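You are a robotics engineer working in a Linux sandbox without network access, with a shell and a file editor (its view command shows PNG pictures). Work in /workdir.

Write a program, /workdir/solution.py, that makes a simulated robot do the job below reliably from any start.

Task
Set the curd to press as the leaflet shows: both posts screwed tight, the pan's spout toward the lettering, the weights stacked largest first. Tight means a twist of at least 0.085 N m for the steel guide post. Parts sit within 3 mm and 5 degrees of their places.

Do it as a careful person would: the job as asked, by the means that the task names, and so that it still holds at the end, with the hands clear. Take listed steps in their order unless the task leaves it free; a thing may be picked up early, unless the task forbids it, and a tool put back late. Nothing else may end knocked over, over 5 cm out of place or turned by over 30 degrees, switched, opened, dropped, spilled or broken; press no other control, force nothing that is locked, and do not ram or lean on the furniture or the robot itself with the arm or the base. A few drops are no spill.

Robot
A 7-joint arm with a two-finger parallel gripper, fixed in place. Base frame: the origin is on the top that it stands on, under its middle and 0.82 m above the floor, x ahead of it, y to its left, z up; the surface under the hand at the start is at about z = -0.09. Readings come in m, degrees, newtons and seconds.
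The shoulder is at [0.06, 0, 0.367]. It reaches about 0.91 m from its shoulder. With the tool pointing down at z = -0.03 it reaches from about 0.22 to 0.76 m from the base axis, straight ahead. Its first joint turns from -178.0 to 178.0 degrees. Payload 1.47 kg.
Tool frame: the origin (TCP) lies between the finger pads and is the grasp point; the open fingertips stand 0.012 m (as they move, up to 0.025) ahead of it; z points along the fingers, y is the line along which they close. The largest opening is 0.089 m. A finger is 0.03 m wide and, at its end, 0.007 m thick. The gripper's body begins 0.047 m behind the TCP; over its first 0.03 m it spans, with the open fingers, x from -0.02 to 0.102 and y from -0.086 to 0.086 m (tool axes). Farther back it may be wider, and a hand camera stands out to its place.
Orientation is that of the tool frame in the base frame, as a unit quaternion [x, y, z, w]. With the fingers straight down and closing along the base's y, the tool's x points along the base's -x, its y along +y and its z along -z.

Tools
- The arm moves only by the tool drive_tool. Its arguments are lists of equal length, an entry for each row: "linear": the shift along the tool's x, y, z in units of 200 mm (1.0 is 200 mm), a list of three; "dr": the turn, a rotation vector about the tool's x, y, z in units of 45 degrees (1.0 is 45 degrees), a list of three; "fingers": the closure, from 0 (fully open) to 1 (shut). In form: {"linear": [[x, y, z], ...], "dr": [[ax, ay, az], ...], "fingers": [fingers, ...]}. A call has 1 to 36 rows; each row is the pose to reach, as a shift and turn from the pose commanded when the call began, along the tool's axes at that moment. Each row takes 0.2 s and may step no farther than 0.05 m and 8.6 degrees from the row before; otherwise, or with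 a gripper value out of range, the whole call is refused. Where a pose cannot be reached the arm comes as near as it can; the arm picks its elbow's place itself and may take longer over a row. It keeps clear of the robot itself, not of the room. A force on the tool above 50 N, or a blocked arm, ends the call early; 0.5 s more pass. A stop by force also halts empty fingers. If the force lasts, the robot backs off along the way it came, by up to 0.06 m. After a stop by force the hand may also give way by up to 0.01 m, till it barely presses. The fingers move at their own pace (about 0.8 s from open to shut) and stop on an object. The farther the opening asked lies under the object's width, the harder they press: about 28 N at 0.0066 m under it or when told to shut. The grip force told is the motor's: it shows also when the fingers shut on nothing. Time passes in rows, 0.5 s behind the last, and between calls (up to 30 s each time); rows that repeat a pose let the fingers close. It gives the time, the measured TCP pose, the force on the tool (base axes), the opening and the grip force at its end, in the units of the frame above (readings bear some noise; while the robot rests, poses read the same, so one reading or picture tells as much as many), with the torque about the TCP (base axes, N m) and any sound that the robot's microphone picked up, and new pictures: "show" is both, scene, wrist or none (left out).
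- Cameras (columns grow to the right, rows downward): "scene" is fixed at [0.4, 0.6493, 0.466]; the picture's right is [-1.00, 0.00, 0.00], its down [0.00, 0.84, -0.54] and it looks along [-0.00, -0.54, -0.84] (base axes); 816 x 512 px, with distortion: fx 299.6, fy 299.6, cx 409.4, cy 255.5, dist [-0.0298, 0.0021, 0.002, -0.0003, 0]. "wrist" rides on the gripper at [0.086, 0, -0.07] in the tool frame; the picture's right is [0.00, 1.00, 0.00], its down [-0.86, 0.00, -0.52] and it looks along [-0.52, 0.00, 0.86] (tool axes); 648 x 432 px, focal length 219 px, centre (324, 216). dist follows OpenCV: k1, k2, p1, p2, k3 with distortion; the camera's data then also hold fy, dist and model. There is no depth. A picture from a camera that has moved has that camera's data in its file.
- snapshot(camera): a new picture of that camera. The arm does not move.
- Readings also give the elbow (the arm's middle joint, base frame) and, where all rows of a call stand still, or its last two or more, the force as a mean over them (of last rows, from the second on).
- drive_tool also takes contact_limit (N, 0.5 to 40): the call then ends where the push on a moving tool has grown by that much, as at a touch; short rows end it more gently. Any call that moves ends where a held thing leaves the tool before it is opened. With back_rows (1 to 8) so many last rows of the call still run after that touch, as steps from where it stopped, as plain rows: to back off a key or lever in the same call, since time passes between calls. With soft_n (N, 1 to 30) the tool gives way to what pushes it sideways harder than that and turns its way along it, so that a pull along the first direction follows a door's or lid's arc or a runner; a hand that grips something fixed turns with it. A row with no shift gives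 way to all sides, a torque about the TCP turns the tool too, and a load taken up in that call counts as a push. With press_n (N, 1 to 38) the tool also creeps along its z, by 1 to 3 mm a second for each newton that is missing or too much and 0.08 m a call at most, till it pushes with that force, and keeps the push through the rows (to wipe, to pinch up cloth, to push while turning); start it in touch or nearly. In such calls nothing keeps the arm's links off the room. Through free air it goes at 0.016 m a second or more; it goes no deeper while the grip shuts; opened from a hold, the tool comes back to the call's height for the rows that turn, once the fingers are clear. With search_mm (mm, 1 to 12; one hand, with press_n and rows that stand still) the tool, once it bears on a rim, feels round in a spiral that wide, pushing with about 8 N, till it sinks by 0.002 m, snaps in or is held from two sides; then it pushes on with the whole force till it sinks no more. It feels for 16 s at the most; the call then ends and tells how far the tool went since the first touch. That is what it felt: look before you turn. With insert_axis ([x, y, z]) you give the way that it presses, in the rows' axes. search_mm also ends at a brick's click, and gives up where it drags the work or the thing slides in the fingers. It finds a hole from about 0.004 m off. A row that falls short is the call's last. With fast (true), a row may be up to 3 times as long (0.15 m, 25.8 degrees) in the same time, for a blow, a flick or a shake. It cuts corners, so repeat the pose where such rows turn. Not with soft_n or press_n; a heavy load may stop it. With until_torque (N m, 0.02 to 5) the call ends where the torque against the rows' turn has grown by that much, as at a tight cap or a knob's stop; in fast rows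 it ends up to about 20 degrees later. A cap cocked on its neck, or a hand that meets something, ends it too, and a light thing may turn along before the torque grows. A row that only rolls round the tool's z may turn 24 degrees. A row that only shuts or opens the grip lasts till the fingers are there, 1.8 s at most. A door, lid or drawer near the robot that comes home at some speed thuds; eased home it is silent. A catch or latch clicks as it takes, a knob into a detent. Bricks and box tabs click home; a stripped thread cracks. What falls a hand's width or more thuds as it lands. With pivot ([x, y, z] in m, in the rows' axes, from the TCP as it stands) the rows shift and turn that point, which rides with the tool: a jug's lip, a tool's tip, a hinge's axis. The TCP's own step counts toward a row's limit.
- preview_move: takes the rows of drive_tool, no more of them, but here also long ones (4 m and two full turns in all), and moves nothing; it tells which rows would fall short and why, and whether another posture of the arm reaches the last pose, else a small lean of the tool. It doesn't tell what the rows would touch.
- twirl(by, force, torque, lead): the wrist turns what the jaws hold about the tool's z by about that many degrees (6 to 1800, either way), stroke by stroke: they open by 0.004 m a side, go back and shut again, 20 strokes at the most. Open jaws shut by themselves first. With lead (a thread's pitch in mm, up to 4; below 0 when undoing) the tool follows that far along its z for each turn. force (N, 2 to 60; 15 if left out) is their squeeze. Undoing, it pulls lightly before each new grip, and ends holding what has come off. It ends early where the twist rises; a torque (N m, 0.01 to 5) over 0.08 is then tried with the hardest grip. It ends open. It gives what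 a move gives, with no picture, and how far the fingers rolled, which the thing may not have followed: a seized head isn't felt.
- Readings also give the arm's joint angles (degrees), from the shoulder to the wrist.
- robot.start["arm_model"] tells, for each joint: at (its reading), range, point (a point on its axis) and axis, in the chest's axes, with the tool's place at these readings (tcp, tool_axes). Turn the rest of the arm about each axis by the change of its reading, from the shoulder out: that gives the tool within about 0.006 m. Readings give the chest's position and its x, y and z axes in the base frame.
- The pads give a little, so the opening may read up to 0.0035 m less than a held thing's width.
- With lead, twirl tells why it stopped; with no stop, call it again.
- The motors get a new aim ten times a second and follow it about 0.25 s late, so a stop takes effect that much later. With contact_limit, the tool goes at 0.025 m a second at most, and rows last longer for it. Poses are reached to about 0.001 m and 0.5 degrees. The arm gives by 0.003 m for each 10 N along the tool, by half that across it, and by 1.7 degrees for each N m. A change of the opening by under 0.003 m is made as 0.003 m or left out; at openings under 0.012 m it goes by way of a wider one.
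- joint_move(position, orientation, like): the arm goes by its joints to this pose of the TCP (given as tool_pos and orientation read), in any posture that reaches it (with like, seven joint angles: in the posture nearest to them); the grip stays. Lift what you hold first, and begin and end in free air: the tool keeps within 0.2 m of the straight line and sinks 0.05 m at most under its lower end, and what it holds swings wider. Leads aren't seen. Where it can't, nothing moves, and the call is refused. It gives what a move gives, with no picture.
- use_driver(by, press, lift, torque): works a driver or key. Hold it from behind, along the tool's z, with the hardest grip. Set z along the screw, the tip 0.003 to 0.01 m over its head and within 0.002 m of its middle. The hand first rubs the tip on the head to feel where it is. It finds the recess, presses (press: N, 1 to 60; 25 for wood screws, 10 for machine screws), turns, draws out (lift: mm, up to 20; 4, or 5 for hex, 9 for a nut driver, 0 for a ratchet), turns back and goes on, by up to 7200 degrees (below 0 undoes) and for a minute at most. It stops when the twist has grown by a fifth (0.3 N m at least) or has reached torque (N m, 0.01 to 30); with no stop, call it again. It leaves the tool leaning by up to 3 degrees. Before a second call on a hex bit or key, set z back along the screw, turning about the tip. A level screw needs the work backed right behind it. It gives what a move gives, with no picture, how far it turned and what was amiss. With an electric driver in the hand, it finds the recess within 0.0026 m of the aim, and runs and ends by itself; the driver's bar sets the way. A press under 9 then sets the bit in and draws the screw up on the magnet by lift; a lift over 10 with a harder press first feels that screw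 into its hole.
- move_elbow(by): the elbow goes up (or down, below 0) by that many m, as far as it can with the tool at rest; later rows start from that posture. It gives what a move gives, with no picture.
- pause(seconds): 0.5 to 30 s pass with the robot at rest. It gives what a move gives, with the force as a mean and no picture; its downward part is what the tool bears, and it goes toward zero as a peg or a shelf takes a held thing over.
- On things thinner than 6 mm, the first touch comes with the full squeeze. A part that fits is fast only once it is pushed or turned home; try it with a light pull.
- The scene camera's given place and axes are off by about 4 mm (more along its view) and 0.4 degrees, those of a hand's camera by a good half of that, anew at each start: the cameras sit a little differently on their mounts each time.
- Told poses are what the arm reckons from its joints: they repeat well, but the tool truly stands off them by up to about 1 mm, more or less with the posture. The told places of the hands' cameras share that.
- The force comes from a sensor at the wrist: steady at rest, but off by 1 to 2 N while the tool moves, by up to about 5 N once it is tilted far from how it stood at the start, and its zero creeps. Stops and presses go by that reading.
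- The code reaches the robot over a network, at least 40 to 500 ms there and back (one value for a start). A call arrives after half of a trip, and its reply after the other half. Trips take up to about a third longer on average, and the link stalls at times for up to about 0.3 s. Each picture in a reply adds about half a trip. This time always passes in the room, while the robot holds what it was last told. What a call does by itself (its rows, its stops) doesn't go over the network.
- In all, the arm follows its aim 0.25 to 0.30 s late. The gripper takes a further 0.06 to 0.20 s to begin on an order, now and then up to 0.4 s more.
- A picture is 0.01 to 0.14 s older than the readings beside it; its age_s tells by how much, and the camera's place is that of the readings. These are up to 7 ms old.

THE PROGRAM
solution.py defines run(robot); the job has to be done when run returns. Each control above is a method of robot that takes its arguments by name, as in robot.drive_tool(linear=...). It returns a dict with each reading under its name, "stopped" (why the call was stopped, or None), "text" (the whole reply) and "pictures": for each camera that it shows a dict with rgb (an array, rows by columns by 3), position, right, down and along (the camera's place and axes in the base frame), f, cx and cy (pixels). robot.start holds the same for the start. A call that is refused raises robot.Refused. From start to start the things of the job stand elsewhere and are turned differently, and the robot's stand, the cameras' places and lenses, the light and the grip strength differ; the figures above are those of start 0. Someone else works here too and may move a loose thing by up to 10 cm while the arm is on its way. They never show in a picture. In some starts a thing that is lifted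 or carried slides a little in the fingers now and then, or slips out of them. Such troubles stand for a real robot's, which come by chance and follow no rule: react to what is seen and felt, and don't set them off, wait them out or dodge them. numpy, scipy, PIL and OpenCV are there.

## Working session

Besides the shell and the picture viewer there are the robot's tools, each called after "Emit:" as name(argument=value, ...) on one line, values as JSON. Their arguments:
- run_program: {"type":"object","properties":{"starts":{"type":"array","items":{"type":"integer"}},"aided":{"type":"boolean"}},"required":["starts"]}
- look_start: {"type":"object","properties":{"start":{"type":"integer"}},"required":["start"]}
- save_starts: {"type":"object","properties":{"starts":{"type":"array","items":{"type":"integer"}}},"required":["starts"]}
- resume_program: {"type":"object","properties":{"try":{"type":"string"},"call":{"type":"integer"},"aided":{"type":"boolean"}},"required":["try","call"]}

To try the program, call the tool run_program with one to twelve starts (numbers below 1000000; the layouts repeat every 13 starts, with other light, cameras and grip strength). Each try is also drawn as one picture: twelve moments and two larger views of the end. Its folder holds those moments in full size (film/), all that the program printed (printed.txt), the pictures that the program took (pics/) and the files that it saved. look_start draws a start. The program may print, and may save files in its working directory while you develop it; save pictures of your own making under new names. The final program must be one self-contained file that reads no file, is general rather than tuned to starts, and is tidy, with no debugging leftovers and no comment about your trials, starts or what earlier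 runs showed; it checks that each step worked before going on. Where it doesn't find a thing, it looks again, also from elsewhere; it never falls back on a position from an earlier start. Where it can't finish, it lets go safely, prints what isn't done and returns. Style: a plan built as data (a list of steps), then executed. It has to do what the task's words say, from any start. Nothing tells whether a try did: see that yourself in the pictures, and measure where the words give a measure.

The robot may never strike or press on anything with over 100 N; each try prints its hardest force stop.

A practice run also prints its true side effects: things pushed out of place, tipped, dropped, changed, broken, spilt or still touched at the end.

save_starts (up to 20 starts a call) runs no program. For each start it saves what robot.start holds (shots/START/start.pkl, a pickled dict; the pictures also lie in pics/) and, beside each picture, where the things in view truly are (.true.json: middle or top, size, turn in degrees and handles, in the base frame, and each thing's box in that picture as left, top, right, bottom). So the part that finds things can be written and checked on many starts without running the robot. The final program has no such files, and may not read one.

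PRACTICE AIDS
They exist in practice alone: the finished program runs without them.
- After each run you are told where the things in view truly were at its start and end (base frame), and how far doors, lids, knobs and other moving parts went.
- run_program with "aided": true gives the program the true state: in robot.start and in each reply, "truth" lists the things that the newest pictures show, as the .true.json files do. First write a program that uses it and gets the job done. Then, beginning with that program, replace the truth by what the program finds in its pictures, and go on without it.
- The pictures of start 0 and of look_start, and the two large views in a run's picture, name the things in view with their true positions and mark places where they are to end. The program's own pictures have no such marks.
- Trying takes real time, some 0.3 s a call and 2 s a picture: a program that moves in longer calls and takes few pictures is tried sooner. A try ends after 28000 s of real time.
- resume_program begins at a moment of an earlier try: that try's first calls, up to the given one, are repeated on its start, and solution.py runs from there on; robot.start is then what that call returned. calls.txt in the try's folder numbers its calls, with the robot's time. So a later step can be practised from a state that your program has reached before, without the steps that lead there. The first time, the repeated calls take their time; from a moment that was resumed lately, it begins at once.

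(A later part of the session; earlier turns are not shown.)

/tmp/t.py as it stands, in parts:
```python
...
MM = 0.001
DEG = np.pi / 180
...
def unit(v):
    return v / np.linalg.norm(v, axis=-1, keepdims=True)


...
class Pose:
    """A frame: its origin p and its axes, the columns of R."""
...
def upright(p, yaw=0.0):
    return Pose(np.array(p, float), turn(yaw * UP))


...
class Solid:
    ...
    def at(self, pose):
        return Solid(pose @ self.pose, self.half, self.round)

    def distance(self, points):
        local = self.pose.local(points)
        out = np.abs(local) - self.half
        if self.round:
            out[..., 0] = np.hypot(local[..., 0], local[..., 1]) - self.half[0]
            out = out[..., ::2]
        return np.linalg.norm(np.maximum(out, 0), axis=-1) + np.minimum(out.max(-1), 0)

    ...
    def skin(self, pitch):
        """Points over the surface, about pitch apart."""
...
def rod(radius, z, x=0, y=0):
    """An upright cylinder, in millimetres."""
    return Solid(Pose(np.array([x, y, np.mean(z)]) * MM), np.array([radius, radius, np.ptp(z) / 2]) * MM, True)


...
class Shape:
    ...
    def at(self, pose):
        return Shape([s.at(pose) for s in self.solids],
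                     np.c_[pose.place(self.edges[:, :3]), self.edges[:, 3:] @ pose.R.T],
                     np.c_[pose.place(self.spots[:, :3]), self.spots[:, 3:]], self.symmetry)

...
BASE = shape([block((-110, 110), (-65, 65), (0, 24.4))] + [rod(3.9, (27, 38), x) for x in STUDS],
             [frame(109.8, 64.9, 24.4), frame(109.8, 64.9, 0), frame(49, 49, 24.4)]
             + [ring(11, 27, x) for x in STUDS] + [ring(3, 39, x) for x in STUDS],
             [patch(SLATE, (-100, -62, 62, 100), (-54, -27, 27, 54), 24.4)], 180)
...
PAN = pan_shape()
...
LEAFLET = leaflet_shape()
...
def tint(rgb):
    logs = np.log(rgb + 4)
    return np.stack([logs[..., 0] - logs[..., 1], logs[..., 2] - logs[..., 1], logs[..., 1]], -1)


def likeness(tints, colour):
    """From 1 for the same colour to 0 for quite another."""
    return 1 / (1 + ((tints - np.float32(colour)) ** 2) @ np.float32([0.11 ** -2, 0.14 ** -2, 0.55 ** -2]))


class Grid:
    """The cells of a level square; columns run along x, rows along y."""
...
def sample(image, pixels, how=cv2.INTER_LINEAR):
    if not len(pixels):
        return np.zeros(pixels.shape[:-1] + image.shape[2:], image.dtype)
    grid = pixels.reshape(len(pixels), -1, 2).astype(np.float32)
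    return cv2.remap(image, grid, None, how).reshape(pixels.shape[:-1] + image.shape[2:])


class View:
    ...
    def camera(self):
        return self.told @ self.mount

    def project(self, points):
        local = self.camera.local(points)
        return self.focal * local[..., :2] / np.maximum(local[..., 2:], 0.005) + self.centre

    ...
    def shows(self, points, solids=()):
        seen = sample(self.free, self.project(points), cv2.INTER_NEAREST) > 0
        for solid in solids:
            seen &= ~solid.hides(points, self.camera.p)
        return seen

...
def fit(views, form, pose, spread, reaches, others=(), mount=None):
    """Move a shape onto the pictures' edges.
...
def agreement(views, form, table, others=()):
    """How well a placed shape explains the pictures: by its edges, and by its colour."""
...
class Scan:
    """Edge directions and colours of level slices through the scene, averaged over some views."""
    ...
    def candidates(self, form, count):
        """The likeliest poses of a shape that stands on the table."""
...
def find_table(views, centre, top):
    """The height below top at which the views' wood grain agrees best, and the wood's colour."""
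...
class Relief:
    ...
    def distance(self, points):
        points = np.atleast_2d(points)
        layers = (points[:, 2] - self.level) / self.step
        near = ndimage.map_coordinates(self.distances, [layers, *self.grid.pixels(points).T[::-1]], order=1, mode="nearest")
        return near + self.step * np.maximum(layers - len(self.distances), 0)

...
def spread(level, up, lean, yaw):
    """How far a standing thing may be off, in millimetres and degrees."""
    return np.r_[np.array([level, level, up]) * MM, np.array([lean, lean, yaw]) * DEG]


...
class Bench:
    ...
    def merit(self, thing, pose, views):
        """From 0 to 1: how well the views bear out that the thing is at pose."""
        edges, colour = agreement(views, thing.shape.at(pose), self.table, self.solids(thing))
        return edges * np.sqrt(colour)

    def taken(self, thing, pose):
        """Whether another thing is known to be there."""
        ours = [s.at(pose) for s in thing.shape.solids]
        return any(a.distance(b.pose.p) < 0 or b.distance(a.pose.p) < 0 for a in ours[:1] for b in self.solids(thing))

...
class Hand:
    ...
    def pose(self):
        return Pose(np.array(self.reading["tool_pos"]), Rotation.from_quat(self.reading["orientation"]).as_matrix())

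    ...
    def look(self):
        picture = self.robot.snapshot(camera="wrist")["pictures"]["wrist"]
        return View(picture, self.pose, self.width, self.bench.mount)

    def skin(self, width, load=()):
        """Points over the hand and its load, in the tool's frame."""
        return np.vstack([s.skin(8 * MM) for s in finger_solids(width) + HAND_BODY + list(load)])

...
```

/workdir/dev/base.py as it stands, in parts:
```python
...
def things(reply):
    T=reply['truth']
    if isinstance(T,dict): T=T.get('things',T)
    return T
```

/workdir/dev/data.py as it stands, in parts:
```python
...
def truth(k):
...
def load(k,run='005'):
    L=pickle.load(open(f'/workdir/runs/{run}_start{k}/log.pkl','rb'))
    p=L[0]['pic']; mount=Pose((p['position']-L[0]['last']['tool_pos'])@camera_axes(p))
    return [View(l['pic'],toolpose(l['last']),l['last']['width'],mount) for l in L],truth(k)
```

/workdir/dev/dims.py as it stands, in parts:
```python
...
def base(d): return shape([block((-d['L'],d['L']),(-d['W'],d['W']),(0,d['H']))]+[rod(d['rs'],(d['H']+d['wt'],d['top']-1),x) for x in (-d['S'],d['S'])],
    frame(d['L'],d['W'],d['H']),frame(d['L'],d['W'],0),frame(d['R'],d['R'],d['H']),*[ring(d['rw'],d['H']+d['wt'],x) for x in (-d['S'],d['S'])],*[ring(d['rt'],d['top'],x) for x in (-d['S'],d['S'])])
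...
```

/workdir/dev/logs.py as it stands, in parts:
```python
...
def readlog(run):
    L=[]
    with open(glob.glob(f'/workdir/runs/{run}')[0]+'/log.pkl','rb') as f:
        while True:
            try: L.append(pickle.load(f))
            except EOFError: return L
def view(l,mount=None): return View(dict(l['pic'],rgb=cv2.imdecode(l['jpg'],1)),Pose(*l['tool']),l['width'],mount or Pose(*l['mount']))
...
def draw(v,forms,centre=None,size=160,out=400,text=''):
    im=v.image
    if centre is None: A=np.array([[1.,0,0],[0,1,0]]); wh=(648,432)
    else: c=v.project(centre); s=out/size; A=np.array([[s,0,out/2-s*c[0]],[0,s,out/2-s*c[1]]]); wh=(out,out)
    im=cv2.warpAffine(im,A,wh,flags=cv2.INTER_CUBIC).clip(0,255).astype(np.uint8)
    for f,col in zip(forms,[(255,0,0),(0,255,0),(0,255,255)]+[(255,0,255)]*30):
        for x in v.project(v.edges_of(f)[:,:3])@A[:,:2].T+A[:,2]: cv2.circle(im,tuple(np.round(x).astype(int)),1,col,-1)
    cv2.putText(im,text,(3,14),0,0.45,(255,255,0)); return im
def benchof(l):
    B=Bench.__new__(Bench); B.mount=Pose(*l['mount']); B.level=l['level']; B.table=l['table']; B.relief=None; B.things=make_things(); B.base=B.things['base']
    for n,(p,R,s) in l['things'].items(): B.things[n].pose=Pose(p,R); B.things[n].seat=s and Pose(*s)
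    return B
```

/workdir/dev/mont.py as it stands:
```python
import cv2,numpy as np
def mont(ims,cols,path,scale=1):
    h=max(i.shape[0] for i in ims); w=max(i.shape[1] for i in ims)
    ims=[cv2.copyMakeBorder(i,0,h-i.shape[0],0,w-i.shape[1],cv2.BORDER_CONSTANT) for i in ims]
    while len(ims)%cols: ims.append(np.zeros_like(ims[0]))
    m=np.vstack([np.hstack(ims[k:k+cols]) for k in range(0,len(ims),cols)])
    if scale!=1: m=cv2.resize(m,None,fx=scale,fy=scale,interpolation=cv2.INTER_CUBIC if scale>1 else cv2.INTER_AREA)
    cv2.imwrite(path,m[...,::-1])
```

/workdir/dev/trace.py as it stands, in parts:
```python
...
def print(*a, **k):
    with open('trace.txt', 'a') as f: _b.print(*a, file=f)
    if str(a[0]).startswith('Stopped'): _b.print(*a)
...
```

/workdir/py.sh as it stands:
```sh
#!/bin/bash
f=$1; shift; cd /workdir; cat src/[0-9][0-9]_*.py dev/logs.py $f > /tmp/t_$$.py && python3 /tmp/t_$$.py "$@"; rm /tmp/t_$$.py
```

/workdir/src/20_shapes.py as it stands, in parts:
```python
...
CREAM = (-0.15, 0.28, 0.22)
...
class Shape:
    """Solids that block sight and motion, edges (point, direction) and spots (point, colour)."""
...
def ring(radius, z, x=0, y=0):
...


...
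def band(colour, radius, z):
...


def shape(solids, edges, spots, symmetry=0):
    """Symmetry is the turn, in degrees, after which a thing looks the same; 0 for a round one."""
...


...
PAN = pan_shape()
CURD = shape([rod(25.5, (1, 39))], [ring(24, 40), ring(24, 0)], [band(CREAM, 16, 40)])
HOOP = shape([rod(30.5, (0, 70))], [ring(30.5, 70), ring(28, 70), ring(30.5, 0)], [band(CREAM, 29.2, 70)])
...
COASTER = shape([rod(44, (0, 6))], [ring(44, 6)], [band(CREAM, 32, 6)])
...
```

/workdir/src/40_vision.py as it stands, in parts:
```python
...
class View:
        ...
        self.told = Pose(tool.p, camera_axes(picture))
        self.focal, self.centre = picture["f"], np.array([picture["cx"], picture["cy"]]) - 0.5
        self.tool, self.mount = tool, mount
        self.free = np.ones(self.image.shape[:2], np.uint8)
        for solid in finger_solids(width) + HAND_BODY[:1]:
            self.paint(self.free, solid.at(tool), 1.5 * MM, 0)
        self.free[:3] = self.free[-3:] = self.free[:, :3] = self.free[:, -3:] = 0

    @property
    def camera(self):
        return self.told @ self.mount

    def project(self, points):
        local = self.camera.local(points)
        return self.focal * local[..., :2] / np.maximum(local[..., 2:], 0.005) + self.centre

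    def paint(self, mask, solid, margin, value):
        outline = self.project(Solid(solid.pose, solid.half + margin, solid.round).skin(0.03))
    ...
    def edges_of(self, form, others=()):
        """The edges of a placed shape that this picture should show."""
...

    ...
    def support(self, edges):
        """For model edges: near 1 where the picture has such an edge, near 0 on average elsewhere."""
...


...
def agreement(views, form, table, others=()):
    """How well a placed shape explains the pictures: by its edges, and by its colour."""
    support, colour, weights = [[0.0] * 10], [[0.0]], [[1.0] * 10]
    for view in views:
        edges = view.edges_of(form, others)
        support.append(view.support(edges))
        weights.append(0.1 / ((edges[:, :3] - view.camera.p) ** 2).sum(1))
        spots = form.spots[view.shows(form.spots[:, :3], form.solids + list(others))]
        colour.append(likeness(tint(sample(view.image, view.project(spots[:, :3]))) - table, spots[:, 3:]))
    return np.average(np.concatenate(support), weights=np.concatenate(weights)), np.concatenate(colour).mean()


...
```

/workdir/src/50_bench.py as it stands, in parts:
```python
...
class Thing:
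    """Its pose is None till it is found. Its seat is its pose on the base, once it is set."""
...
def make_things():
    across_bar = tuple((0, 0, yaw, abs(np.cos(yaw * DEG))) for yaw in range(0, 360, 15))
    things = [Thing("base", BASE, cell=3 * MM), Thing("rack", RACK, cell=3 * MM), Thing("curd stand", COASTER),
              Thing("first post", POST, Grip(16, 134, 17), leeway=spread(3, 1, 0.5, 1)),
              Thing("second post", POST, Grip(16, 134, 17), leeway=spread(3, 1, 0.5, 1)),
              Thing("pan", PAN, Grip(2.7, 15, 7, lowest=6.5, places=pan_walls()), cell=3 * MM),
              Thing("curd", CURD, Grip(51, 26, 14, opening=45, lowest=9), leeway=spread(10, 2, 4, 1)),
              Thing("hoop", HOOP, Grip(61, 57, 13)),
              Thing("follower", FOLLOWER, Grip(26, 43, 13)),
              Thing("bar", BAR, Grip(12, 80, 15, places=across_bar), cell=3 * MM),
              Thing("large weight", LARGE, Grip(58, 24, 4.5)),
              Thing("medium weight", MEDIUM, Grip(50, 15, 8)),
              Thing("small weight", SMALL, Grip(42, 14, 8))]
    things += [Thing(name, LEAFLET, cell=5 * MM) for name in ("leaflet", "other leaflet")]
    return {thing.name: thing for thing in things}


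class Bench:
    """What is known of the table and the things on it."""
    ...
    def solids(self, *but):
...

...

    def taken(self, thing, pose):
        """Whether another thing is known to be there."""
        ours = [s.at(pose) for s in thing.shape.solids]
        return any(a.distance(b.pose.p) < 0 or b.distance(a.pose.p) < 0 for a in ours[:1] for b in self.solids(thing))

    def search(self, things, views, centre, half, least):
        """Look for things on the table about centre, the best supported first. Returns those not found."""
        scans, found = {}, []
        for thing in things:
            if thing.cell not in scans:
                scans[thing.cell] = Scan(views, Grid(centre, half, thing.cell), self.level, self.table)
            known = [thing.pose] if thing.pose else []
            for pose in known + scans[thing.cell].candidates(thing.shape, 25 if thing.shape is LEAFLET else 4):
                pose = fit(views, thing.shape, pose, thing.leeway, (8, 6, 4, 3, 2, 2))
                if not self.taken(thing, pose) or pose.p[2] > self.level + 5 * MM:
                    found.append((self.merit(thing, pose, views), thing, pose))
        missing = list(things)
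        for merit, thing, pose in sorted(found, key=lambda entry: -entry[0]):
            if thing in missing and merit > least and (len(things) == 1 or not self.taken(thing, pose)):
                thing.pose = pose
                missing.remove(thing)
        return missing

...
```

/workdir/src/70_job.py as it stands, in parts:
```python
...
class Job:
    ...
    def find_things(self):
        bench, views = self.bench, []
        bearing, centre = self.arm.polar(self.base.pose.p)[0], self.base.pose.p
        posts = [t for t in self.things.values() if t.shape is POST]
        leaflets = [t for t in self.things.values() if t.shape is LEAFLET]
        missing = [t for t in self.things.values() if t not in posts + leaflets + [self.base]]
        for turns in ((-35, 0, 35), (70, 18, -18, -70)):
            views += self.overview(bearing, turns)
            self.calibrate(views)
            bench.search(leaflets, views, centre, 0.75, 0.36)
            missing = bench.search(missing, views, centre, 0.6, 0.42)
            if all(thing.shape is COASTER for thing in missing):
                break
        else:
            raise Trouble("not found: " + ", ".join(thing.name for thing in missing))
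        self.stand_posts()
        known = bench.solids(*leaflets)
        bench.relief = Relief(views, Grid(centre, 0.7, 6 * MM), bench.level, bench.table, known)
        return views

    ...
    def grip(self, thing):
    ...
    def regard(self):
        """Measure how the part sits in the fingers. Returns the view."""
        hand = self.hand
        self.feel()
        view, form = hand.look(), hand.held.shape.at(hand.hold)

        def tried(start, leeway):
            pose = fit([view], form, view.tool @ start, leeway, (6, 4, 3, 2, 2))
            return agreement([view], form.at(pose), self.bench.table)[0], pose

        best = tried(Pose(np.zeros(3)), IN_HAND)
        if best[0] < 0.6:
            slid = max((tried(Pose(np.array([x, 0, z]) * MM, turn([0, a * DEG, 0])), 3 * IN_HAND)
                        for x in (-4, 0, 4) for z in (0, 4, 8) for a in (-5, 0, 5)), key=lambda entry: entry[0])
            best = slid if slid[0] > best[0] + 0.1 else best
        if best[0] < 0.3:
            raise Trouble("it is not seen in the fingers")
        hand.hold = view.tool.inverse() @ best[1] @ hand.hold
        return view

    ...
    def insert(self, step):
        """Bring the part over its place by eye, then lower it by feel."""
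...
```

View /workdir/pics/a.png

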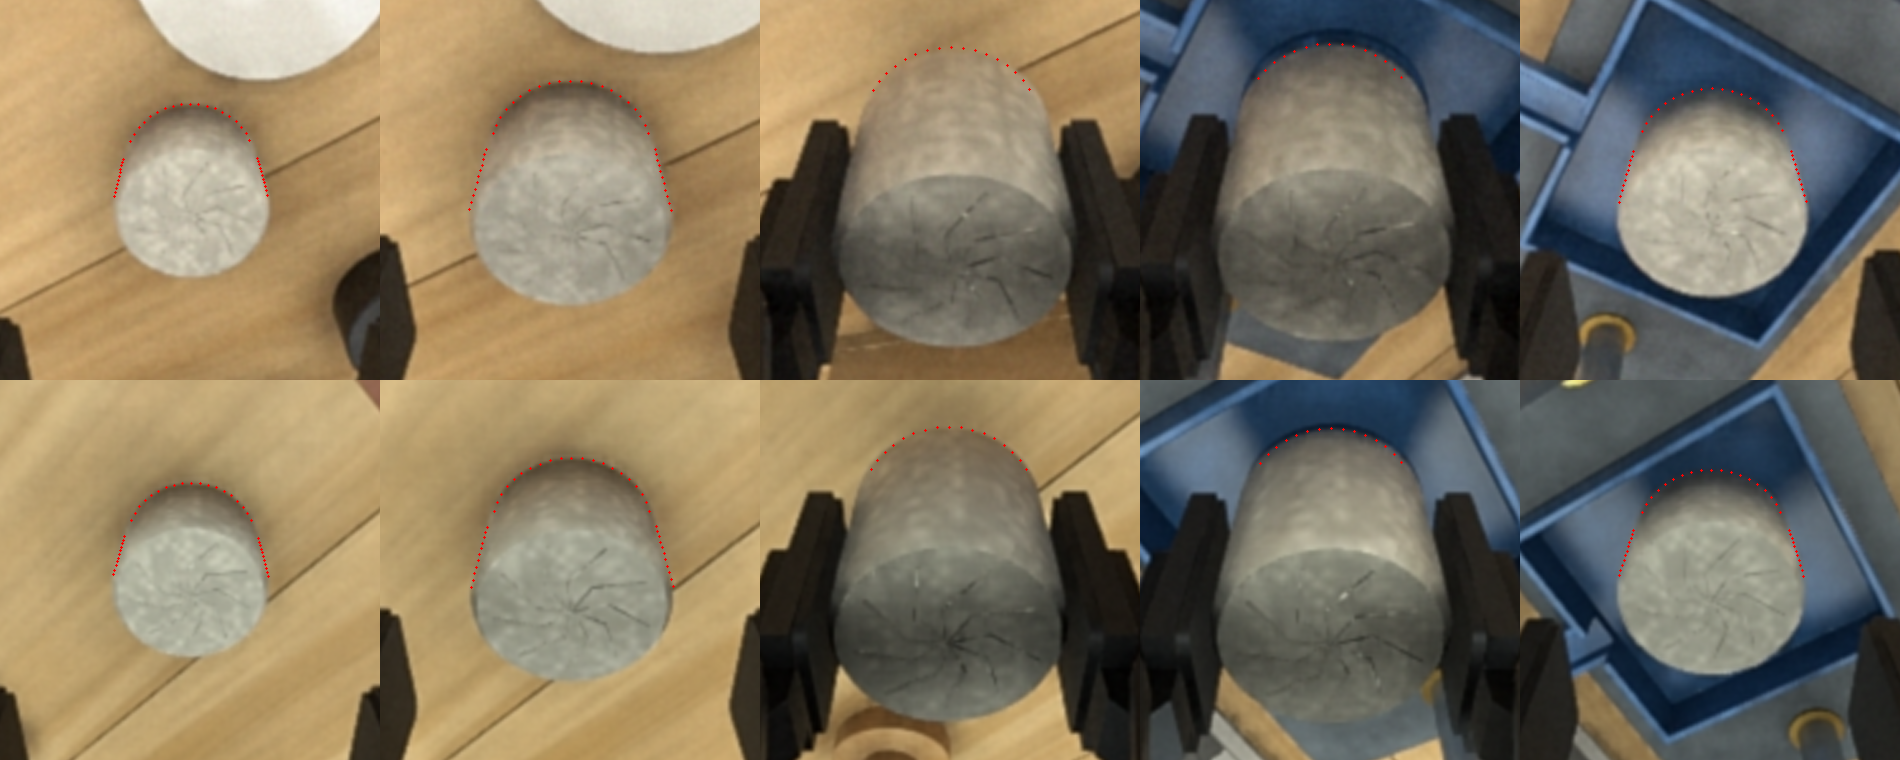

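```bash
cd /workdir && cat dev/data.py dev/t_det.py; cat runs/011_start2/trace.txt | grep -v '^   '
```

```text
import pickle,sys,json,glob,time
sys.path.insert(0,'/workdir/dev')
from mont import mont
np.set_printoptions(precision=2,suppress=True,linewidth=190)
def toolpose(L): return Pose(np.array(L['tool_pos']),Rotation.from_quat(L['orientation']).as_matrix())
KEY={'cheese press base':'base','blue whey pan':'pan','wrapped curd':'curd','perforated cheese hoop':'hoop','wooden follower':'follower','pressing bar':'bar','large iron weight':'large','medium iron weight':'medium','small iron weight':'small','steel guide post':'post','leaflet':'leaflet','curd stand':'coaster','drilled post rest':'rack'}
def truth(k):
    T={}
    for t in json.load(open(f'/workdir/shots/{k%13}/pics/000_scene.true.json'))['things']:
        if t['name'] in KEY:
            n=KEY[t['name']]; P=upright([*t['centre'][:2],t['foot_top_z'][0]],t['yaw']*DEG)
            if n=='pan': P=P@Pose(np.array([0,0.013,0]))
            T[n+('2' if n in T else '')]=P
    T['rack']=Pose((T['post'].p+T['post2'].p)/2-0.008*UP,T['post'].R)
    return T
def load(k,run='005'):
    L=pickle.load(open(f'/workdir/runs/{run}_start{k}/log.pkl','rb'))
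    p=L[0]['pic']; mount=Pose((p['position']-L[0]['last']['tool_pos'])@camera_axes(p))
    return [View(l['pic'],toolpose(l['last']),l['last']['width'],mount) for l in L],truth(k)
STAND_ON=np.array([0.01,0.01,0.002,1e-4,1e-4,0.1])
def rackfull(): return RACK+POST.at(Pose(np.array([-30,0,8])*MM))+POST.at(Pose(np.array([30,0,8])*MM))
ITEMS=dict(base=(BASE,3),leaflet=(LEAFLET,6),pan=(PAN,3),bar=(BAR,3),rack=(rackfull(),3),hoop=(HOOP,2),curd=(CURD,2),follower=(FOLLOWER,2),large=(LARGE,2),medium=(MEDIUM,2),small=(SMALL,2),coaster=(COASTER,3))
for k in map(int,sys.argv[1:]):
    V,T=load(k); t0=time.time(); V=V[2:]
    c=np.mean([v.camera.p for v in V],0)
    lv,tab=find_table(V,c,V[0].tool.p[2]-0.15)
    lv=fit(V,BASE,Pose(np.r_[T['base'].p[:2],lv],T['base'].R),[.01,.01,.01,1e-4,1e-4,.1],(8,5,4,3,3,2,2),mount=V[0].mount).p[2]
    t0=time.time(); scans={}; s=''
    for n,(f,cell) in ITEMS.items():
        if cell not in scans: scans[cell]=Scan(V,Grid(T['base'].p,0.5 if cell<6 else 0.7,cell*MM),lv,tab)
        t1=time.time(); res=[]
        for P in scans[cell].candidates(f,5):
            P=fit(V,f,P,STAND_ON,(8,6,4,3,2) if cell==6 else (4,3,2,2)); e,cl=agreement(V,f.at(P),tab)
            res.append((e*cl,e,cl,np.linalg.norm((P.p-T[n].p)[:2])/MM if n in T else -1,np.degrees(wrap(P.yaw-T[n].yaw)) if n in T else 0))
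        good=[(i,r) for i,r in enumerate(res) if r[3]<15 and r[3]>=0]; bad=[r for r in res if r[3]>=15 or r[3]<0]
        g=max(good,key=lambda x:x[1]) if good else (-1,(0,0,0,0,0)); b=max(bad) if bad else (0,0,0,0,0)
        if n=='leaflet': s+=' L'+str([(round(float(r[1]),2),round(float(r[2]),2),round(r[3])) for r in res])
        elif n in T and (b[0]>0.62*g[1][0] or g[0]>0 or g[1][1]<0.6): s+='\n  %-8s #%d e%.2f c%.2f d%4.1f y%4.0f | e%.2f c%.2f d%.0f'%(n,g[0],*g[1][1:],*b[1:4])
    print(k,s,flush=True)
  calibrate: 6 views mount [  -0.3  -35.3 -104.3] [ 1.  -1.2  0.9] level -89.9 err [ 0.2  0.5 -0.4] lean 0.0/0 yaw -0.2 [0.1s]
  search: leaflet 0.56; other leaflet 0.51 [3.8s]
  search: rack 0.65; curd stand 0.79; pan MISSING; curd 0.74; hoop 0.78; follower 0.61; bar 0.63; large weight 0.79; medium weight 0.71; small weight 0.71 [5.3s]
  calibrate: 14 views mount [  -0.4  -35.2 -104.1] [ 1.1 -0.8  1.4] level -90.1 err [ 0.3  0.  -0.6] lean 0.0/0 yaw -0.2 [0.5s]
  search: leaflet 0.67; other leaflet MISSING [7.7s]
  search: pan MISSING [2.0s]
Stopped: not found: pan. Not done: first post, second post, pan, curd, hoop, follower, bar, large weight, medium weight, small weight
```

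```bash
cd /workdir && cat > /tmp/a.py <<'EOF'
exec(open('/workdir/dev/data.py').read())
sets=[]
for k in range(12):
    V,T=load(k); V=V[2:]; c=np.mean([v.camera.p for v in V],0)
    lv,tab=find_table(V,c,V[0].tool.p[2]-0.15)
    fit(V,BASE,Pose(np.r_[T['base'].p[:2],lv],T['base'].R),[.01,.01,.01,1e-4,1e-4,.1],(8,5,4,3,3,2,2),mount=V[0].mount)
    sets.append((k,V,T,tab))
for run in ('011_start0','011_start2','011_start6'):
    L=readlog(run); m=Pose(*L[9]['mount']); sets.append((run,[view(l,m) for l in L[3:9]],truth(int(run[9:])),L[9]['table']))
for n in ('pan','base','curd','hoop','follower','bar','large','small','rack'):
    f=ITEMS[n][0]; s=[]
    for k,V,T,tab in sets:
        form=f.at(fit(V,f,T[n],STAND_ON,(4,3,2,2))); c=[]
        for v in V:
            sp=form.spots[v.shows(form.spots[:,:3],form.solids)]
            c.append(tint(sample(v.image,v.project(sp[:,:3])))-tab)
        c=np.vstack(c); s.append(np.r_[np.median(c,0),likeness(c,form.spots[0,3:]).mean()])
    s=np.array(s); print(n,f.spots[0,3:],'mean',s.mean(0),'min',s.min(0),'max',s.max(0))
    if n=='pan': print(s.T)
EOF
./py.sh /tmp/a.py
```

```text
Traceback (most recent call last):
  File "/tmp/t_2883.py", line 1363, in <module>
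    f=ITEMS[n][0]; s=[]
      ^^^^^
NameError: name 'ITEMS' is not defined
```

```bash
cd /workdir && sed -i "s/    f=ITEMS\[n\]\[0\]; s=\[\]/    f=globals()[n.upper()]; s=[]/; s/STAND_ON/spread(10,2,0.1,5)/" /tmp/a.py && ./py.sh /tmp/a.py
```

```text
pan [-0.5   0.61 -0.23] mean [-0.49  0.61 -0.23  0.55] min [-0.67  0.57 -0.3   0.41] max [-0.43  0.66 -0.16  0.67]
[[-0.45 -0.56 -0.46 -0.67 -0.44 -0.51 -0.49 -0.43 -0.44 -0.47 -0.46 -0.55 -0.48 -0.46 -0.52]
 [ 0.6   0.64  0.6   0.66  0.57  0.64  0.62  0.58  0.59  0.61  0.59  0.64  0.61  0.6   0.63]
 [-0.22 -0.2  -0.24 -0.29 -0.19 -0.24 -0.25 -0.3  -0.16 -0.23 -0.17 -0.25 -0.25 -0.24 -0.25]
 [ 0.56  0.6   0.62  0.48  0.41  0.55  0.54  0.43  0.53  0.6   0.44  0.67  0.64  0.63  0.57]]
base [-0.23  0.36 -0.39] mean [-0.23  0.36 -0.38  0.93] min [-0.25  0.33 -0.42  0.75] max [-0.17  0.38 -0.31  0.98]
curd [-0.15  0.28  0.22] mean [-0.16  0.27  0.25  0.93] min [-0.18  0.24  0.15  0.9 ] max [-0.13  0.31  0.37  0.98]
hoop [-0.15  0.28  0.22] mean [-0.14  0.28  0.2   0.88] min [-0.17  0.22  0.12  0.72] max [-0.1   0.32  0.3   0.93]
follower [0. 0. 0.] mean [ 0.01 -0.01  0.1   0.88] min [-0.05 -0.02  0.05  0.74] max [0.03 0.01 0.16 0.94]
bar [ 0.1   0.08 -0.53] mean [ 0.1   0.08 -0.53  0.84] min [ 0.07  0.06 -0.61  0.73] max [ 0.13  0.1  -0.47  0.91]
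large [-0.16  0.31 -0.62] mean [-0.16  0.31 -0.6   0.86] min [-0.18  0.28 -0.76  0.73] max [-0.11  0.33 -0.51  0.92]
small [-0.16  0.31 -0.62] mean [-0.16  0.31 -0.61  0.88] min [-0.18  0.28 -0.74  0.69] max [-0.1   0.33 -0.47  0.95]
rack [-0.05  0.05  0.08] mean [-0.06  0.05  0.08  0.89] min [-0.06  0.03  0.01  0.86] max [-0.03  0.07  0.17  0.93]
```

```bash
cd /workdir && cat > /tmp/a.py <<'EOF'
exec(open('/workdir/dev/data.py').read())
L=readlog('011_start2'); l=L[9]; B=benchof(l); V=[view(x,B.mount) for x in L[3:9]]; T=truth(2)
print([(n,t.pose.p,round(t.pose.yaw/DEG)) for n,t in B.things.items() if t.pose and 'leaf' in n], T['pan'].p, T['leaflet'].p, T.get('leaflet2') and T['leaflet2'].p)
pan=B.things['pan']
sc=Scan(V,Grid(B.base.pose.p,0.6,3*MM),B.level,B.table)
for P in sc.candidates(PAN,4):
    P=fit(V,PAN,P,pan.leeway,(8,6,4,3,2,2)); print(P.p,P.yaw/DEG,B.taken(pan,P),B.merit(pan,P,V),agreement(V,PAN.at(P),B.table))
mont([draw(v,[B.things['leaflet'].form,B.things['other leaflet'].form,PAN.at(T['pan'])]) for v in V],3,'pics/a.png')
EOF
./py.sh /tmp/a.py
```

```text
[('leaflet', array([ 0.7 , -0.35, -0.09]), 134), ('other leaflet', array([ 0.62,  0.52, -0.09]), 135)] [ 0.76  0.34 -0.09] [ 0.34  0.06 -0.09] [ 0.71 -0.35 -0.09]
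[ 0.76  0.34 -0.09] -135.89136313145332 True 0.6282126388124967 (np.float64(0.8064340047067895), np.float64(0.6175159234892238))
[ 0.73  0.4  -0.09] 10.637410209099238 True 0.06743482394060604 (np.float64(0.05971920837421809), np.float64(0.3368050451983105))
[ 0.81  0.28 -0.09] -145.78100181926865 False 0.03446850476943302 (np.float64(0.08555912097859009), np.float64(0.25382874777371234))
[ 0.72  0.28 -0.09] 162.53715089258398 False 0.015011758449286816 (np.float64(0.06093932082800779), np.float64(0.23069233706862222))
```

View /workdir/pics/a.png

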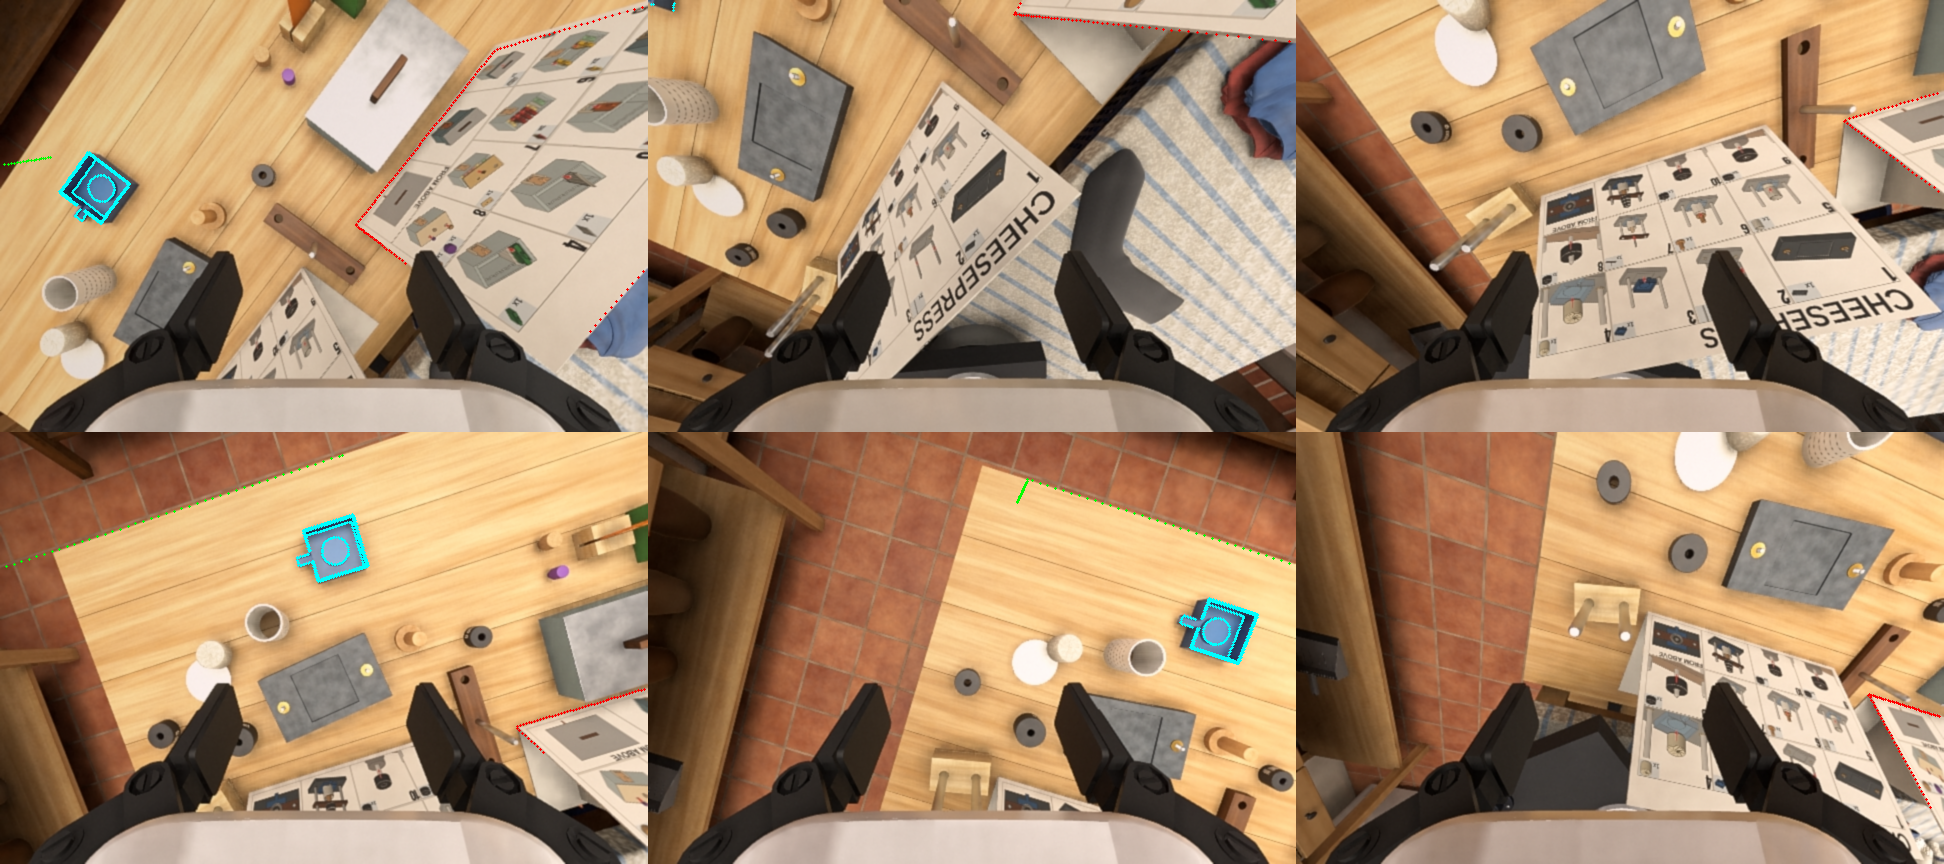

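```bash
cd /workdir && cat >> dev/data.py <<'EOF'
def surveys(ks=range(12),runs=()):
    for k in ks:
        V,T=load(k); V=V[2:]; c=np.mean([v.camera.p for v in V],0)
        lv,tab=find_table(V,c,V[0].tool.p[2]-0.15)
        lv=fit(V,BASE,Pose(np.r_[T['base'].p[:2],lv],T['base'].R),[.01,.01,.01,1e-4,1e-4,.1],(8,5,4,3,3,2,2),mount=V[0].mount).p[2]
        yield str(k),V,T,tab,lv
    for run in runs:
        L=readlog(run); n=[i for i,l in enumerate(L) if 'overview' in l['where']][:6]; l=L[min(n[-1]+1,len(L)-1)]; m=Pose(*l['mount'])
        yield run,[view(L[i],m) for i in n],truth(int(run.split('start')[1])),l['table'],l['level']
EOF
cat > /tmp/a.py <<'EOF'
exec(open('/workdir/dev/data.py').read())
for k,V,T,tab,lv in surveys(runs=('011_start0','011_start2','011_start6')):
    sc=Scan(V,Grid(T['base'].p,0.75,5*MM),lv,tab); res=[]
    TL=[T[n] for n in T if 'leaflet' in n]
    for i,P in enumerate(sc.candidates(LEAFLET,25)):
        P=fit(V,LEAFLET,P,spread(10,0.7,0.1,5),(8,6,4,3,2,2)); e,c=agreement(V,LEAFLET.at(P),tab)
        d=min(np.linalg.norm(P.p-Q.p) for Q in TL)
        res.append((round(float(e*c**.5),2),i,round(float(e),2),round(float(c),2),round(d/MM)))
    tr=[]
    for Q in TL:
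        P=fit(V,LEAFLET,Q,spread(10,0.7,0.1,5),(8,6,4,3,2,2)); tr.append(np.r_[agreement(V,LEAFLET.at(P),tab),np.linalg.norm(P.p-Q.p)/MM,Q.p[:2],Q.yaw/DEG])
    print(k,sorted(res)[::-1][:4],'TRUE',*tr,flush=True)
EOF
./py.sh /tmp/a.py
```

```text
0 [(0.72, 0, 0.78, 0.86, 2), (0.68, 5, 0.78, 0.77, 529), (0.31, 1, 0.38, 0.68, 112), (0.27, 4, 0.36, 0.56, 220)] TRUE [  0.77   0.86   1.99   0.34   0.16 133.  ]
1 [(0.71, 0, 0.78, 0.83, 2), (0.31, 3, 0.4, 0.62, 116), (0.31, 2, 0.39, 0.63, 154), (0.28, 14, 0.36, 0.58, 511)] TRUE [  0.78   0.83   1.79   0.37   0.03 137.  ]
2 [(0.66, 12, 0.8, 0.67, 5), (0.38, 0, 0.47, 0.66, 6), (0.25, 1, 0.33, 0.57, 102), (0.23, 15, 0.29, 0.64, 532)] TRUE [  0.81   0.67   1.8    0.34   0.06 135.  ] [  0.73   0.67   2.6    0.71  -0.35 135.  ]
3 [(0.56, 0, 0.61, 0.86, 3), (0.55, 19, 0.64, 0.74, 551), (0.29, 5, 0.37, 0.63, 226), (0.28, 12, 0.33, 0.72, 494)] TRUE [ 0.62  0.86  1.92  0.32 -0.2  92.  ]
4 [(0.63, 0, 0.7, 0.8, 3), (0.59, 4, 0.7, 0.71, 459), (0.3, 2, 0.37, 0.66, 104), (0.2, 3, 0.27, 0.58, 219)] TRUE [  0.6    0.8    1.47   0.4    0.05 127.  ]
5 [(0.74, 0, 0.8, 0.84, 2), (0.67, 3, 0.76, 0.77, 2), (0.3, 1, 0.38, 0.63, 77), (0.27, 5, 0.55, 0.23, 106)] TRUE [  0.82   0.83   1.66   0.35   0.09 135.  ] [  0.76   0.77   1.84   0.67  -0.32 135.  ]
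6 [(0.66, 0, 0.73, 0.82, 6), (0.45, 3, 0.52, 0.74, 546), (0.31, 1, 0.39, 0.64, 115), (0.22, 2, 0.29, 0.61, 289)] TRUE [  0.71   0.82   2.02   0.62   0.13 -45.  ]
7 [(0.69, 7, 0.77, 0.79, 552), (0.64, 0, 0.71, 0.82, 3), (0.31, 21, 0.33, 0.86, 489), (0.31, 18, 0.48, 0.42, 198)] TRUE [  0.67   0.82   1.5    0.33   0.18 134.  ]
8 [(0.77, 0, 0.86, 0.81, 3), (0.65, 10, 0.74, 0.78, 4), (0.36, 2, 0.45, 0.65, 76), (0.31, 1, 0.39, 0.65, 112)] TRUE [ 0.82  0.81  2.02  0.28 -0.02 91.  ] [ 0.78  0.77  4.49  0.25 -0.6  90.  ]
9 [(0.64, 0, 0.7, 0.83, 3), (0.59, 9, 0.69, 0.73, 597), (0.26, 1, 0.33, 0.62, 102), (0.24, 6, 0.32, 0.55, 387)] TRUE [  0.8    0.84   2.02   0.3    0.21 135.  ]Traceback (most recent call last):
  File "/tmp/t_2952.py", line 1359, in <module>
    d=min(np.linalg.norm(P.p-Q.p) for Q in TL)
ValueError: min() iterable argument is empty
```

```bash
cd /workdir && python3 - <<'EOF'
import re
def sub(path,a,b,n=1):
    s=open(path).read(); assert s.count(a)>=1,(path,a); open(path,'w').write(s.replace(a,b) if n==0 else s.replace(a,b,n))
sub('src/20_shapes.py','CURD = shape([rod(25.5, (1, 39))], [ring(24, 40), ring(24, 0)], [band(CREAM, 16, 40)])',
 'CURD = shape([rod(25.6, (8, 36)), rod(22.5, (0, 40))], [ring(23.6, 40), ring(24.8, 0)], [band(CREAM, 16, 40)])')
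sub('src/20_shapes.py','''    @property
    def radius(self):''','''    def squeezed(self, share):
        """Narrowed along y, as a soft thing is by the fingers."""
        edges = self.edges * (1, share, 1, 1, share, 1)
        return Shape(self.solids, np.c_[edges[:, :3], unit(edges[:, 3:])], self.spots, self.symmetry)

    @property
    def radius(self):''')
sub('src/40_vision.py','''    support, colour, weights = [[0.0] * 10], [[0.0]], [[1.0] * 10]
    for view in views:
        edges = view.edges_of(form, others)
        support.append(view.support(edges))
        weights.append(0.1 / ((edges[:, :3] - view.camera.p) ** 2).sum(1))
        spots = form.spots[view.shows(form.spots[:, :3], form.solids + list(others))]
        colour.append(likeness(tint(sample(view.image, view.project(spots[:, :3]))) - table, spots[:, 3:]))
    return np.average(np.concatenate(support), weights=np.concatenate(weights)), np.concatenate(colour).mean()
''','''    support, weights = [[0.0] * 10], [[1.0] * 10]
    colours, kinds = np.unique(form.spots[:, 3:], axis=0, return_inverse=True)
    alike, counts = np.zeros(len(colours)), np.ones(len(colours))
    for view in views:
        edges = view.edges_of(form, others)
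        support.append(view.support(edges))
        weights.append(0.1 / ((edges[:, :3] - view.camera.p) ** 2).sum(1))
        seen = view.shows(form.spots[:, :3], form.solids + list(others))
        tints = tint(sample(view.image, view.project(form.spots[seen, :3]))) - table
        np.add.at(alike, kinds.ravel()[seen], likeness(tints, form.spots[seen, 3:]))
        np.add.at(counts, kinds.ravel()[seen], 1)
    edges = np.average(np.concatenate(support), weights=np.concatenate(weights))
    return edges, np.prod(alike / counts) ** (1 / len(colours))
''')
sub('src/50_bench.py','''        scans, found = {}, []
        for thing in things:
            if thing.cell not in scans:
                scans[thing.cell] = Scan(views, Grid(centre, half, thing.cell), self.level, self.table)
            known = [thing.pose] if thing.pose else []
            for pose in known + scans[thing.cell].candidates(thing.shape, 25 if thing.shape is LEAFLET else 4):
                pose = fit(views, thing.shape, pose, thing.leeway, (8, 6, 4, 3, 2, 2))
                if not self.taken(thing, pose) or pose.p[2] > self.level + 5 * MM:
                    found.append((self.merit(thing, pose, views), thing, pose))
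''','''        scans, fits, found = {}, {}, []
        for thing in things:
            if thing.cell not in scans:
                scans[thing.cell] = Scan(views, Grid(centre, half, thing.cell), self.level, self.table)
            if id(thing.shape) not in fits:
                starts = scans[thing.cell].candidates(thing.shape, 25 if thing.shape is LEAFLET else 4)
                fits[id(thing.shape)] = [self.refine(thing, pose, views) for pose in starts + [thing.pose] if pose]
            found += [(merit, thing, pose) for merit, pose in fits[id(thing.shape)]
                      if not self.taken(thing, pose) or pose.p[2] > self.level + 5 * MM]
''')
sub('src/50_bench.py','''    def taken(self''','''    def refine(self, thing, pose, views):
        """The best supported pose near the given one, after its merit."""
        def tried(start, reaches):
            fitted = fit(views, thing.shape, start, thing.leeway, reaches)
            return self.merit(thing, fitted, views), fitted

        best = tried(pose, (8, 6, 4, 3, 2, 2))
        if 0.25 < best[0] < 0.55:
            nudges = np.vstack([np.eye(3), -np.eye(3)]) * 1.5 * thing.cell
            starts = [best[1] @ upright((x, y, 0), arc / thing.shape.radius) for x, y, arc in nudges]
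            best = max([best] + [tried(start, (4, 3, 2, 2)) for start in starts], key=lambda entry: entry[0])
        return best

    def taken(self''')
sub('src/70_job.py','''            bench.search(leaflets, views, centre, 0.75, 0.36)
''','''            for leaflet in leaflets:
                leaflet.pose = None
            unseen = bench.search(leaflets, views, centre, 0.75, 0.42)
''')
sub('src/70_job.py','''            if all(thing.shape is COASTER for thing in missing):
                break
        else:
            raise''','''            if all(thing.shape is COASTER for thing in missing) and unseen != leaflets:
                break
        if any(thing.shape is not COASTER for thing in missing):
            raise''')
sub('src/70_job.py','''        view, form = hand.look(), hand.held.shape.at(hand.hold)
''','''        grip = hand.held.grip
        view, form = hand.look(), hand.held.shape.at(hand.hold).squeezed((grip.opening or grip.width) / grip.width)
''')
EOF
cat > /tmp/a.py <<'EOF'
exec(open('/workdir/dev/data.py').read())
for k,V,T,tab,lv in surveys(runs=('011_start0','011_start2','011_start6')):
    B=Bench.__new__(Bench); B.level=lv; B.table=tab; B.things=make_things(); B.base=B.things['base']; B.base.pose=T['base']; th=B.things['leaflet']
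    t0=time.time(); sc=Scan(V,Grid(T['base'].p,0.75,5*MM),lv,tab); res=[]
    TL=[T[n] for n in T if 'leaflet' in n]
    for i,P in enumerate(sc.candidates(LEAFLET,25)):
        m,P=B.refine(th,P,V); e,c=agreement(V,LEAFLET.at(P),tab)
        d=min([np.linalg.norm(P.p-Q.p) for Q in TL]+[9])
        res.append((round(float(m),2),i,round(float(e),2),round(float(c),2),round(d/MM)))
    print(k,sorted(res)[::-1][:4],round(time.time()-t0,1),flush=True)
EOF
./py.sh /tmp/a.py
```

```text
0 [(0.72, 0, 0.78, 0.86, 2), (0.68, 5, 0.78, 0.76, 529), (0.32, 1, 0.39, 0.68, 111), (0.31, 4, 0.42, 0.55, 211)] 2.5
1 [(0.71, 0, 0.78, 0.83, 2), (0.41, 3, 0.51, 0.63, 109), (0.35, 2, 0.44, 0.64, 147), (0.3, 4, 0.37, 0.64, 214)] 2.6
2 [(0.66, 12, 0.8, 0.67, 5), (0.53, 0, 0.65, 0.65, 7), (0.25, 1, 0.33, 0.57, 102), (0.21, 2, 0.27, 0.57, 186)] 2.2
3 [(0.59, 19, 0.7, 0.7, 559), (0.56, 0, 0.61, 0.86, 3), (0.35, 2, 0.44, 0.63, 138), (0.31, 12, 0.38, 0.69, 502)] 2.6
4 [(0.63, 0, 0.7, 0.8, 3), (0.59, 4, 0.7, 0.71, 459), (0.37, 2, 0.46, 0.66, 111), (0.2, 3, 0.27, 0.57, 219)] 2.2
5 [(0.74, 0, 0.8, 0.83, 2), (0.67, 3, 0.76, 0.77, 2), (0.37, 5, 0.68, 0.29, 107), (0.3, 1, 0.38, 0.62, 77)] 2.2
6 [(0.66, 0, 0.73, 0.81, 6), (0.53, 3, 0.66, 0.64, 545), (0.36, 1, 0.45, 0.64, 107), (0.23, 2, 0.29, 0.6, 289)] 2.4
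7 [(0.69, 7, 0.77, 0.79, 552), (0.63, 0, 0.71, 0.81, 3), (0.38, 1, 0.47, 0.65, 112), (0.3, 12, 0.54, 0.32, 141)] 2.4
8 [(0.77, 0, 0.86, 0.81, 3), (0.65, 10, 0.74, 0.78, 4), (0.36, 2, 0.45, 0.65, 76), (0.34, 1, 0.42, 0.63, 111)] 2.3
9 [(0.63, 0, 0.7, 0.82, 3), (0.6, 9, 0.69, 0.74, 597), (0.32, 1, 0.41, 0.61, 109), (0.21, 6, 0.32, 0.43, 387)] 2.1
10 [(0.63, 5, 0.71, 0.77, 9000), (0.49, 0, 0.55, 0.8, 9000), (0.28, 3, 0.36, 0.6, 9000), (0.27, 1, 0.34, 0.64, 9000)] 2.6
11 [(0.73, 3, 0.84, 0.75, 9000), (0.71, 0, 0.78, 0.83, 9000), (0.35, 1, 0.44, 0.65, 9000), (0.2, 4, 0.28, 0.55, 9000)] 2.3
011_start0 [(0.72, 3, 0.84, 0.75, 530), (0.72, 0, 0.78, 0.84, 2), (0.32, 1, 0.39, 0.67, 112), (0.17, 4, 0.23, 0.56, 284)] 2.1
011_start2 [(0.59, 11, 0.74, 0.65, 5), (0.44, 0, 0.55, 0.66, 2), (0.37, 1, 0.48, 0.58, 109), (0.23, 6, 0.31, 0.55, 246)] 2.6
011_start6 [(0.67, 0, 0.73, 0.83, 6), (0.48, 3, 0.58, 0.69, 551), (0.35, 1, 0.43, 0.64, 113), (0.28, 2, 0.36, 0.61, 194)] 2.4
```

```bash
cd /workdir && cat > dev/ed.py <<'EOF'
def sub(path,a,b):
    path='/workdir/src/'+path; s=open(path).read(); assert s.count(a)==1,(path,s.count(a),a); open(path,'w').write(s.replace(a,b))
EOF
python3 - <<'EOF'
import sys; sys.path.insert(0,'/workdir/dev')
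from ed import sub
sub('50_bench.py','''        return any(a.distance(b.pose.p) < 0 or b.distance(a.pose.p) < 0 for a in ours[:1] for b in self.solids(thing))
''','''        points = np.vstack([s.skin(0.03) for s in ours] + [s.pose.p for s in ours])
        return any(other.distance(points).min() < -4 * MM or any(s.distance(other.pose.p) < -2 * MM for s in ours)
                   for other in self.solids(thing))
''')
sub('50_bench.py','Thing(name, LEAFLET, cell=5 * MM)','Thing(name, LEAFLET, cell=5 * MM, leeway=spread(10, 2, 1, 5))')
sub('70_job.py','bench.search(leaflets, views, centre, 0.75, 0.42)','bench.search(leaflets, views, centre, 0.75, 0.34)')
EOF
cat > /tmp/a.py <<'EOF'
exec(open('/workdir/dev/data.py').read())
K={'rack':'rack','pan':'pan','curd':'curd','hoop':'hoop','follower':'follower','bar':'bar','large weight':'large','medium weight':'medium','small weight':'small'}
for k,V,T,tab,lv in surveys(runs=('011_start0','011_start2','011_start6')):
    B=Bench.__new__(Bench); B.level=lv; B.table=tab; B.things=make_things(); B.base=B.things['base']; B.base.pose=T['base']
    t0=time.time(); Ls=[t for t in B.things.values() if t.shape is LEAFLET]
    B.search(Ls,V,T['base'].p,0.75,0.34)
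    rest=[B.things[n] for n in K]+[B.things['curd stand']]
    miss=B.search(rest,V,T['base'].p,0.6,0.42)
    print(k,[(round(float(B.merit(t,t.pose,V)),2),(t.pose.p[:2]/MM).round().tolist(),round(t.pose.lean/DEG,1)) for t in Ls if t.pose],'MISSING',[t.name for t in miss],
      [(n,round(np.linalg.norm(B.things[n].pose.p-T[K[n]].p)/MM),round(float(B.merit(B.things[n],B.things[n].pose,V)),2)) for n in K if B.things[n].pose and (np.linalg.norm(B.things[n].pose.p-T[K[n]].p)>0.004 or B.merit(B.things[n],B.things[n].pose,V)<0.52)],round(time.time()-t0,1),flush=True)
EOF
./py.sh /tmp/a.py
```

```text
0 [(0.75, [338.0, 162.0], np.float64(0.6)), (0.76, [670.0, -249.0], np.float64(1.0))] MISSING [] [] 8.2
1 [(0.66, [370.0, 30.0], np.float64(0.4))] MISSING [] [] 8.3
2 [(0.69, [703.0, -356.0], np.float64(0.7)), (0.56, [342.0, 57.0], np.float64(1.5))] MISSING [] [('curd', 6, 0.67)] 7.7
3 [(0.65, [317.0, -196.0], np.float64(0.5)), (0.61, [296.0, -747.0], np.float64(0.4))] MISSING [] [] 9.3
4 [(0.65, [398.0, 50.0], np.float64(0.5)), (0.72, [671.0, -318.0], np.float64(1.1))] MISSING [] [('follower', 3, 0.51)] 8.2
5 [(0.78, [671.0, -320.0], np.float64(0.5)), (0.74, [351.0, 88.0], np.float64(0.7))] MISSING [] [] 9.7
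6 [(0.63, [625.0, 132.0], np.float64(0.1)), (0.62, [250.0, 528.0], np.float64(0.8))] MISSING [] [] 8.6
7 [(0.78, [670.0, -249.0], np.float64(0.8)), (0.62, [326.0, 177.0], np.float64(0.7))] MISSING [] [] 9.8
8 [(0.78, [278.0, -17.0], np.float64(0.3)), (0.74, [246.0, -599.0], np.float64(0.8))] MISSING [] [('follower', 3, 0.52)] 9.8
9 [(0.71, [297.0, 209.0], np.float64(0.1)), (0.62, [635.0, -284.0], np.float64(0.2))] MISSING [] [] 9.3
10 [(0.73, [672.0, -319.0], np.float64(0.9)), (0.6, [297.0, 108.0], np.float64(0.6))] MISSING [] [] 9.7
11 [(0.75, [294.0, 96.0], np.float64(0.5)), (0.74, [670.0, -321.0], np.float64(0.3))] MISSING [] [] 9.8
011_start0 [(0.77, [672.0, -250.0], np.float64(0.8)), (0.71, [339.0, 160.0], np.float64(0.7))] MISSING [] [] 9.0
011_start2 [(0.65, [703.0, -354.0], np.float64(0.7)), (0.56, [342.0, 58.0], np.float64(1.6))] MISSING [] [('curd', 7, 0.71)] 9.3
011_start6 [(0.69, [249.0, 532.0], np.float64(1.0)), (0.65, [623.0, 132.0], np.float64(0.6))] MISSING [] [] 8.4
```

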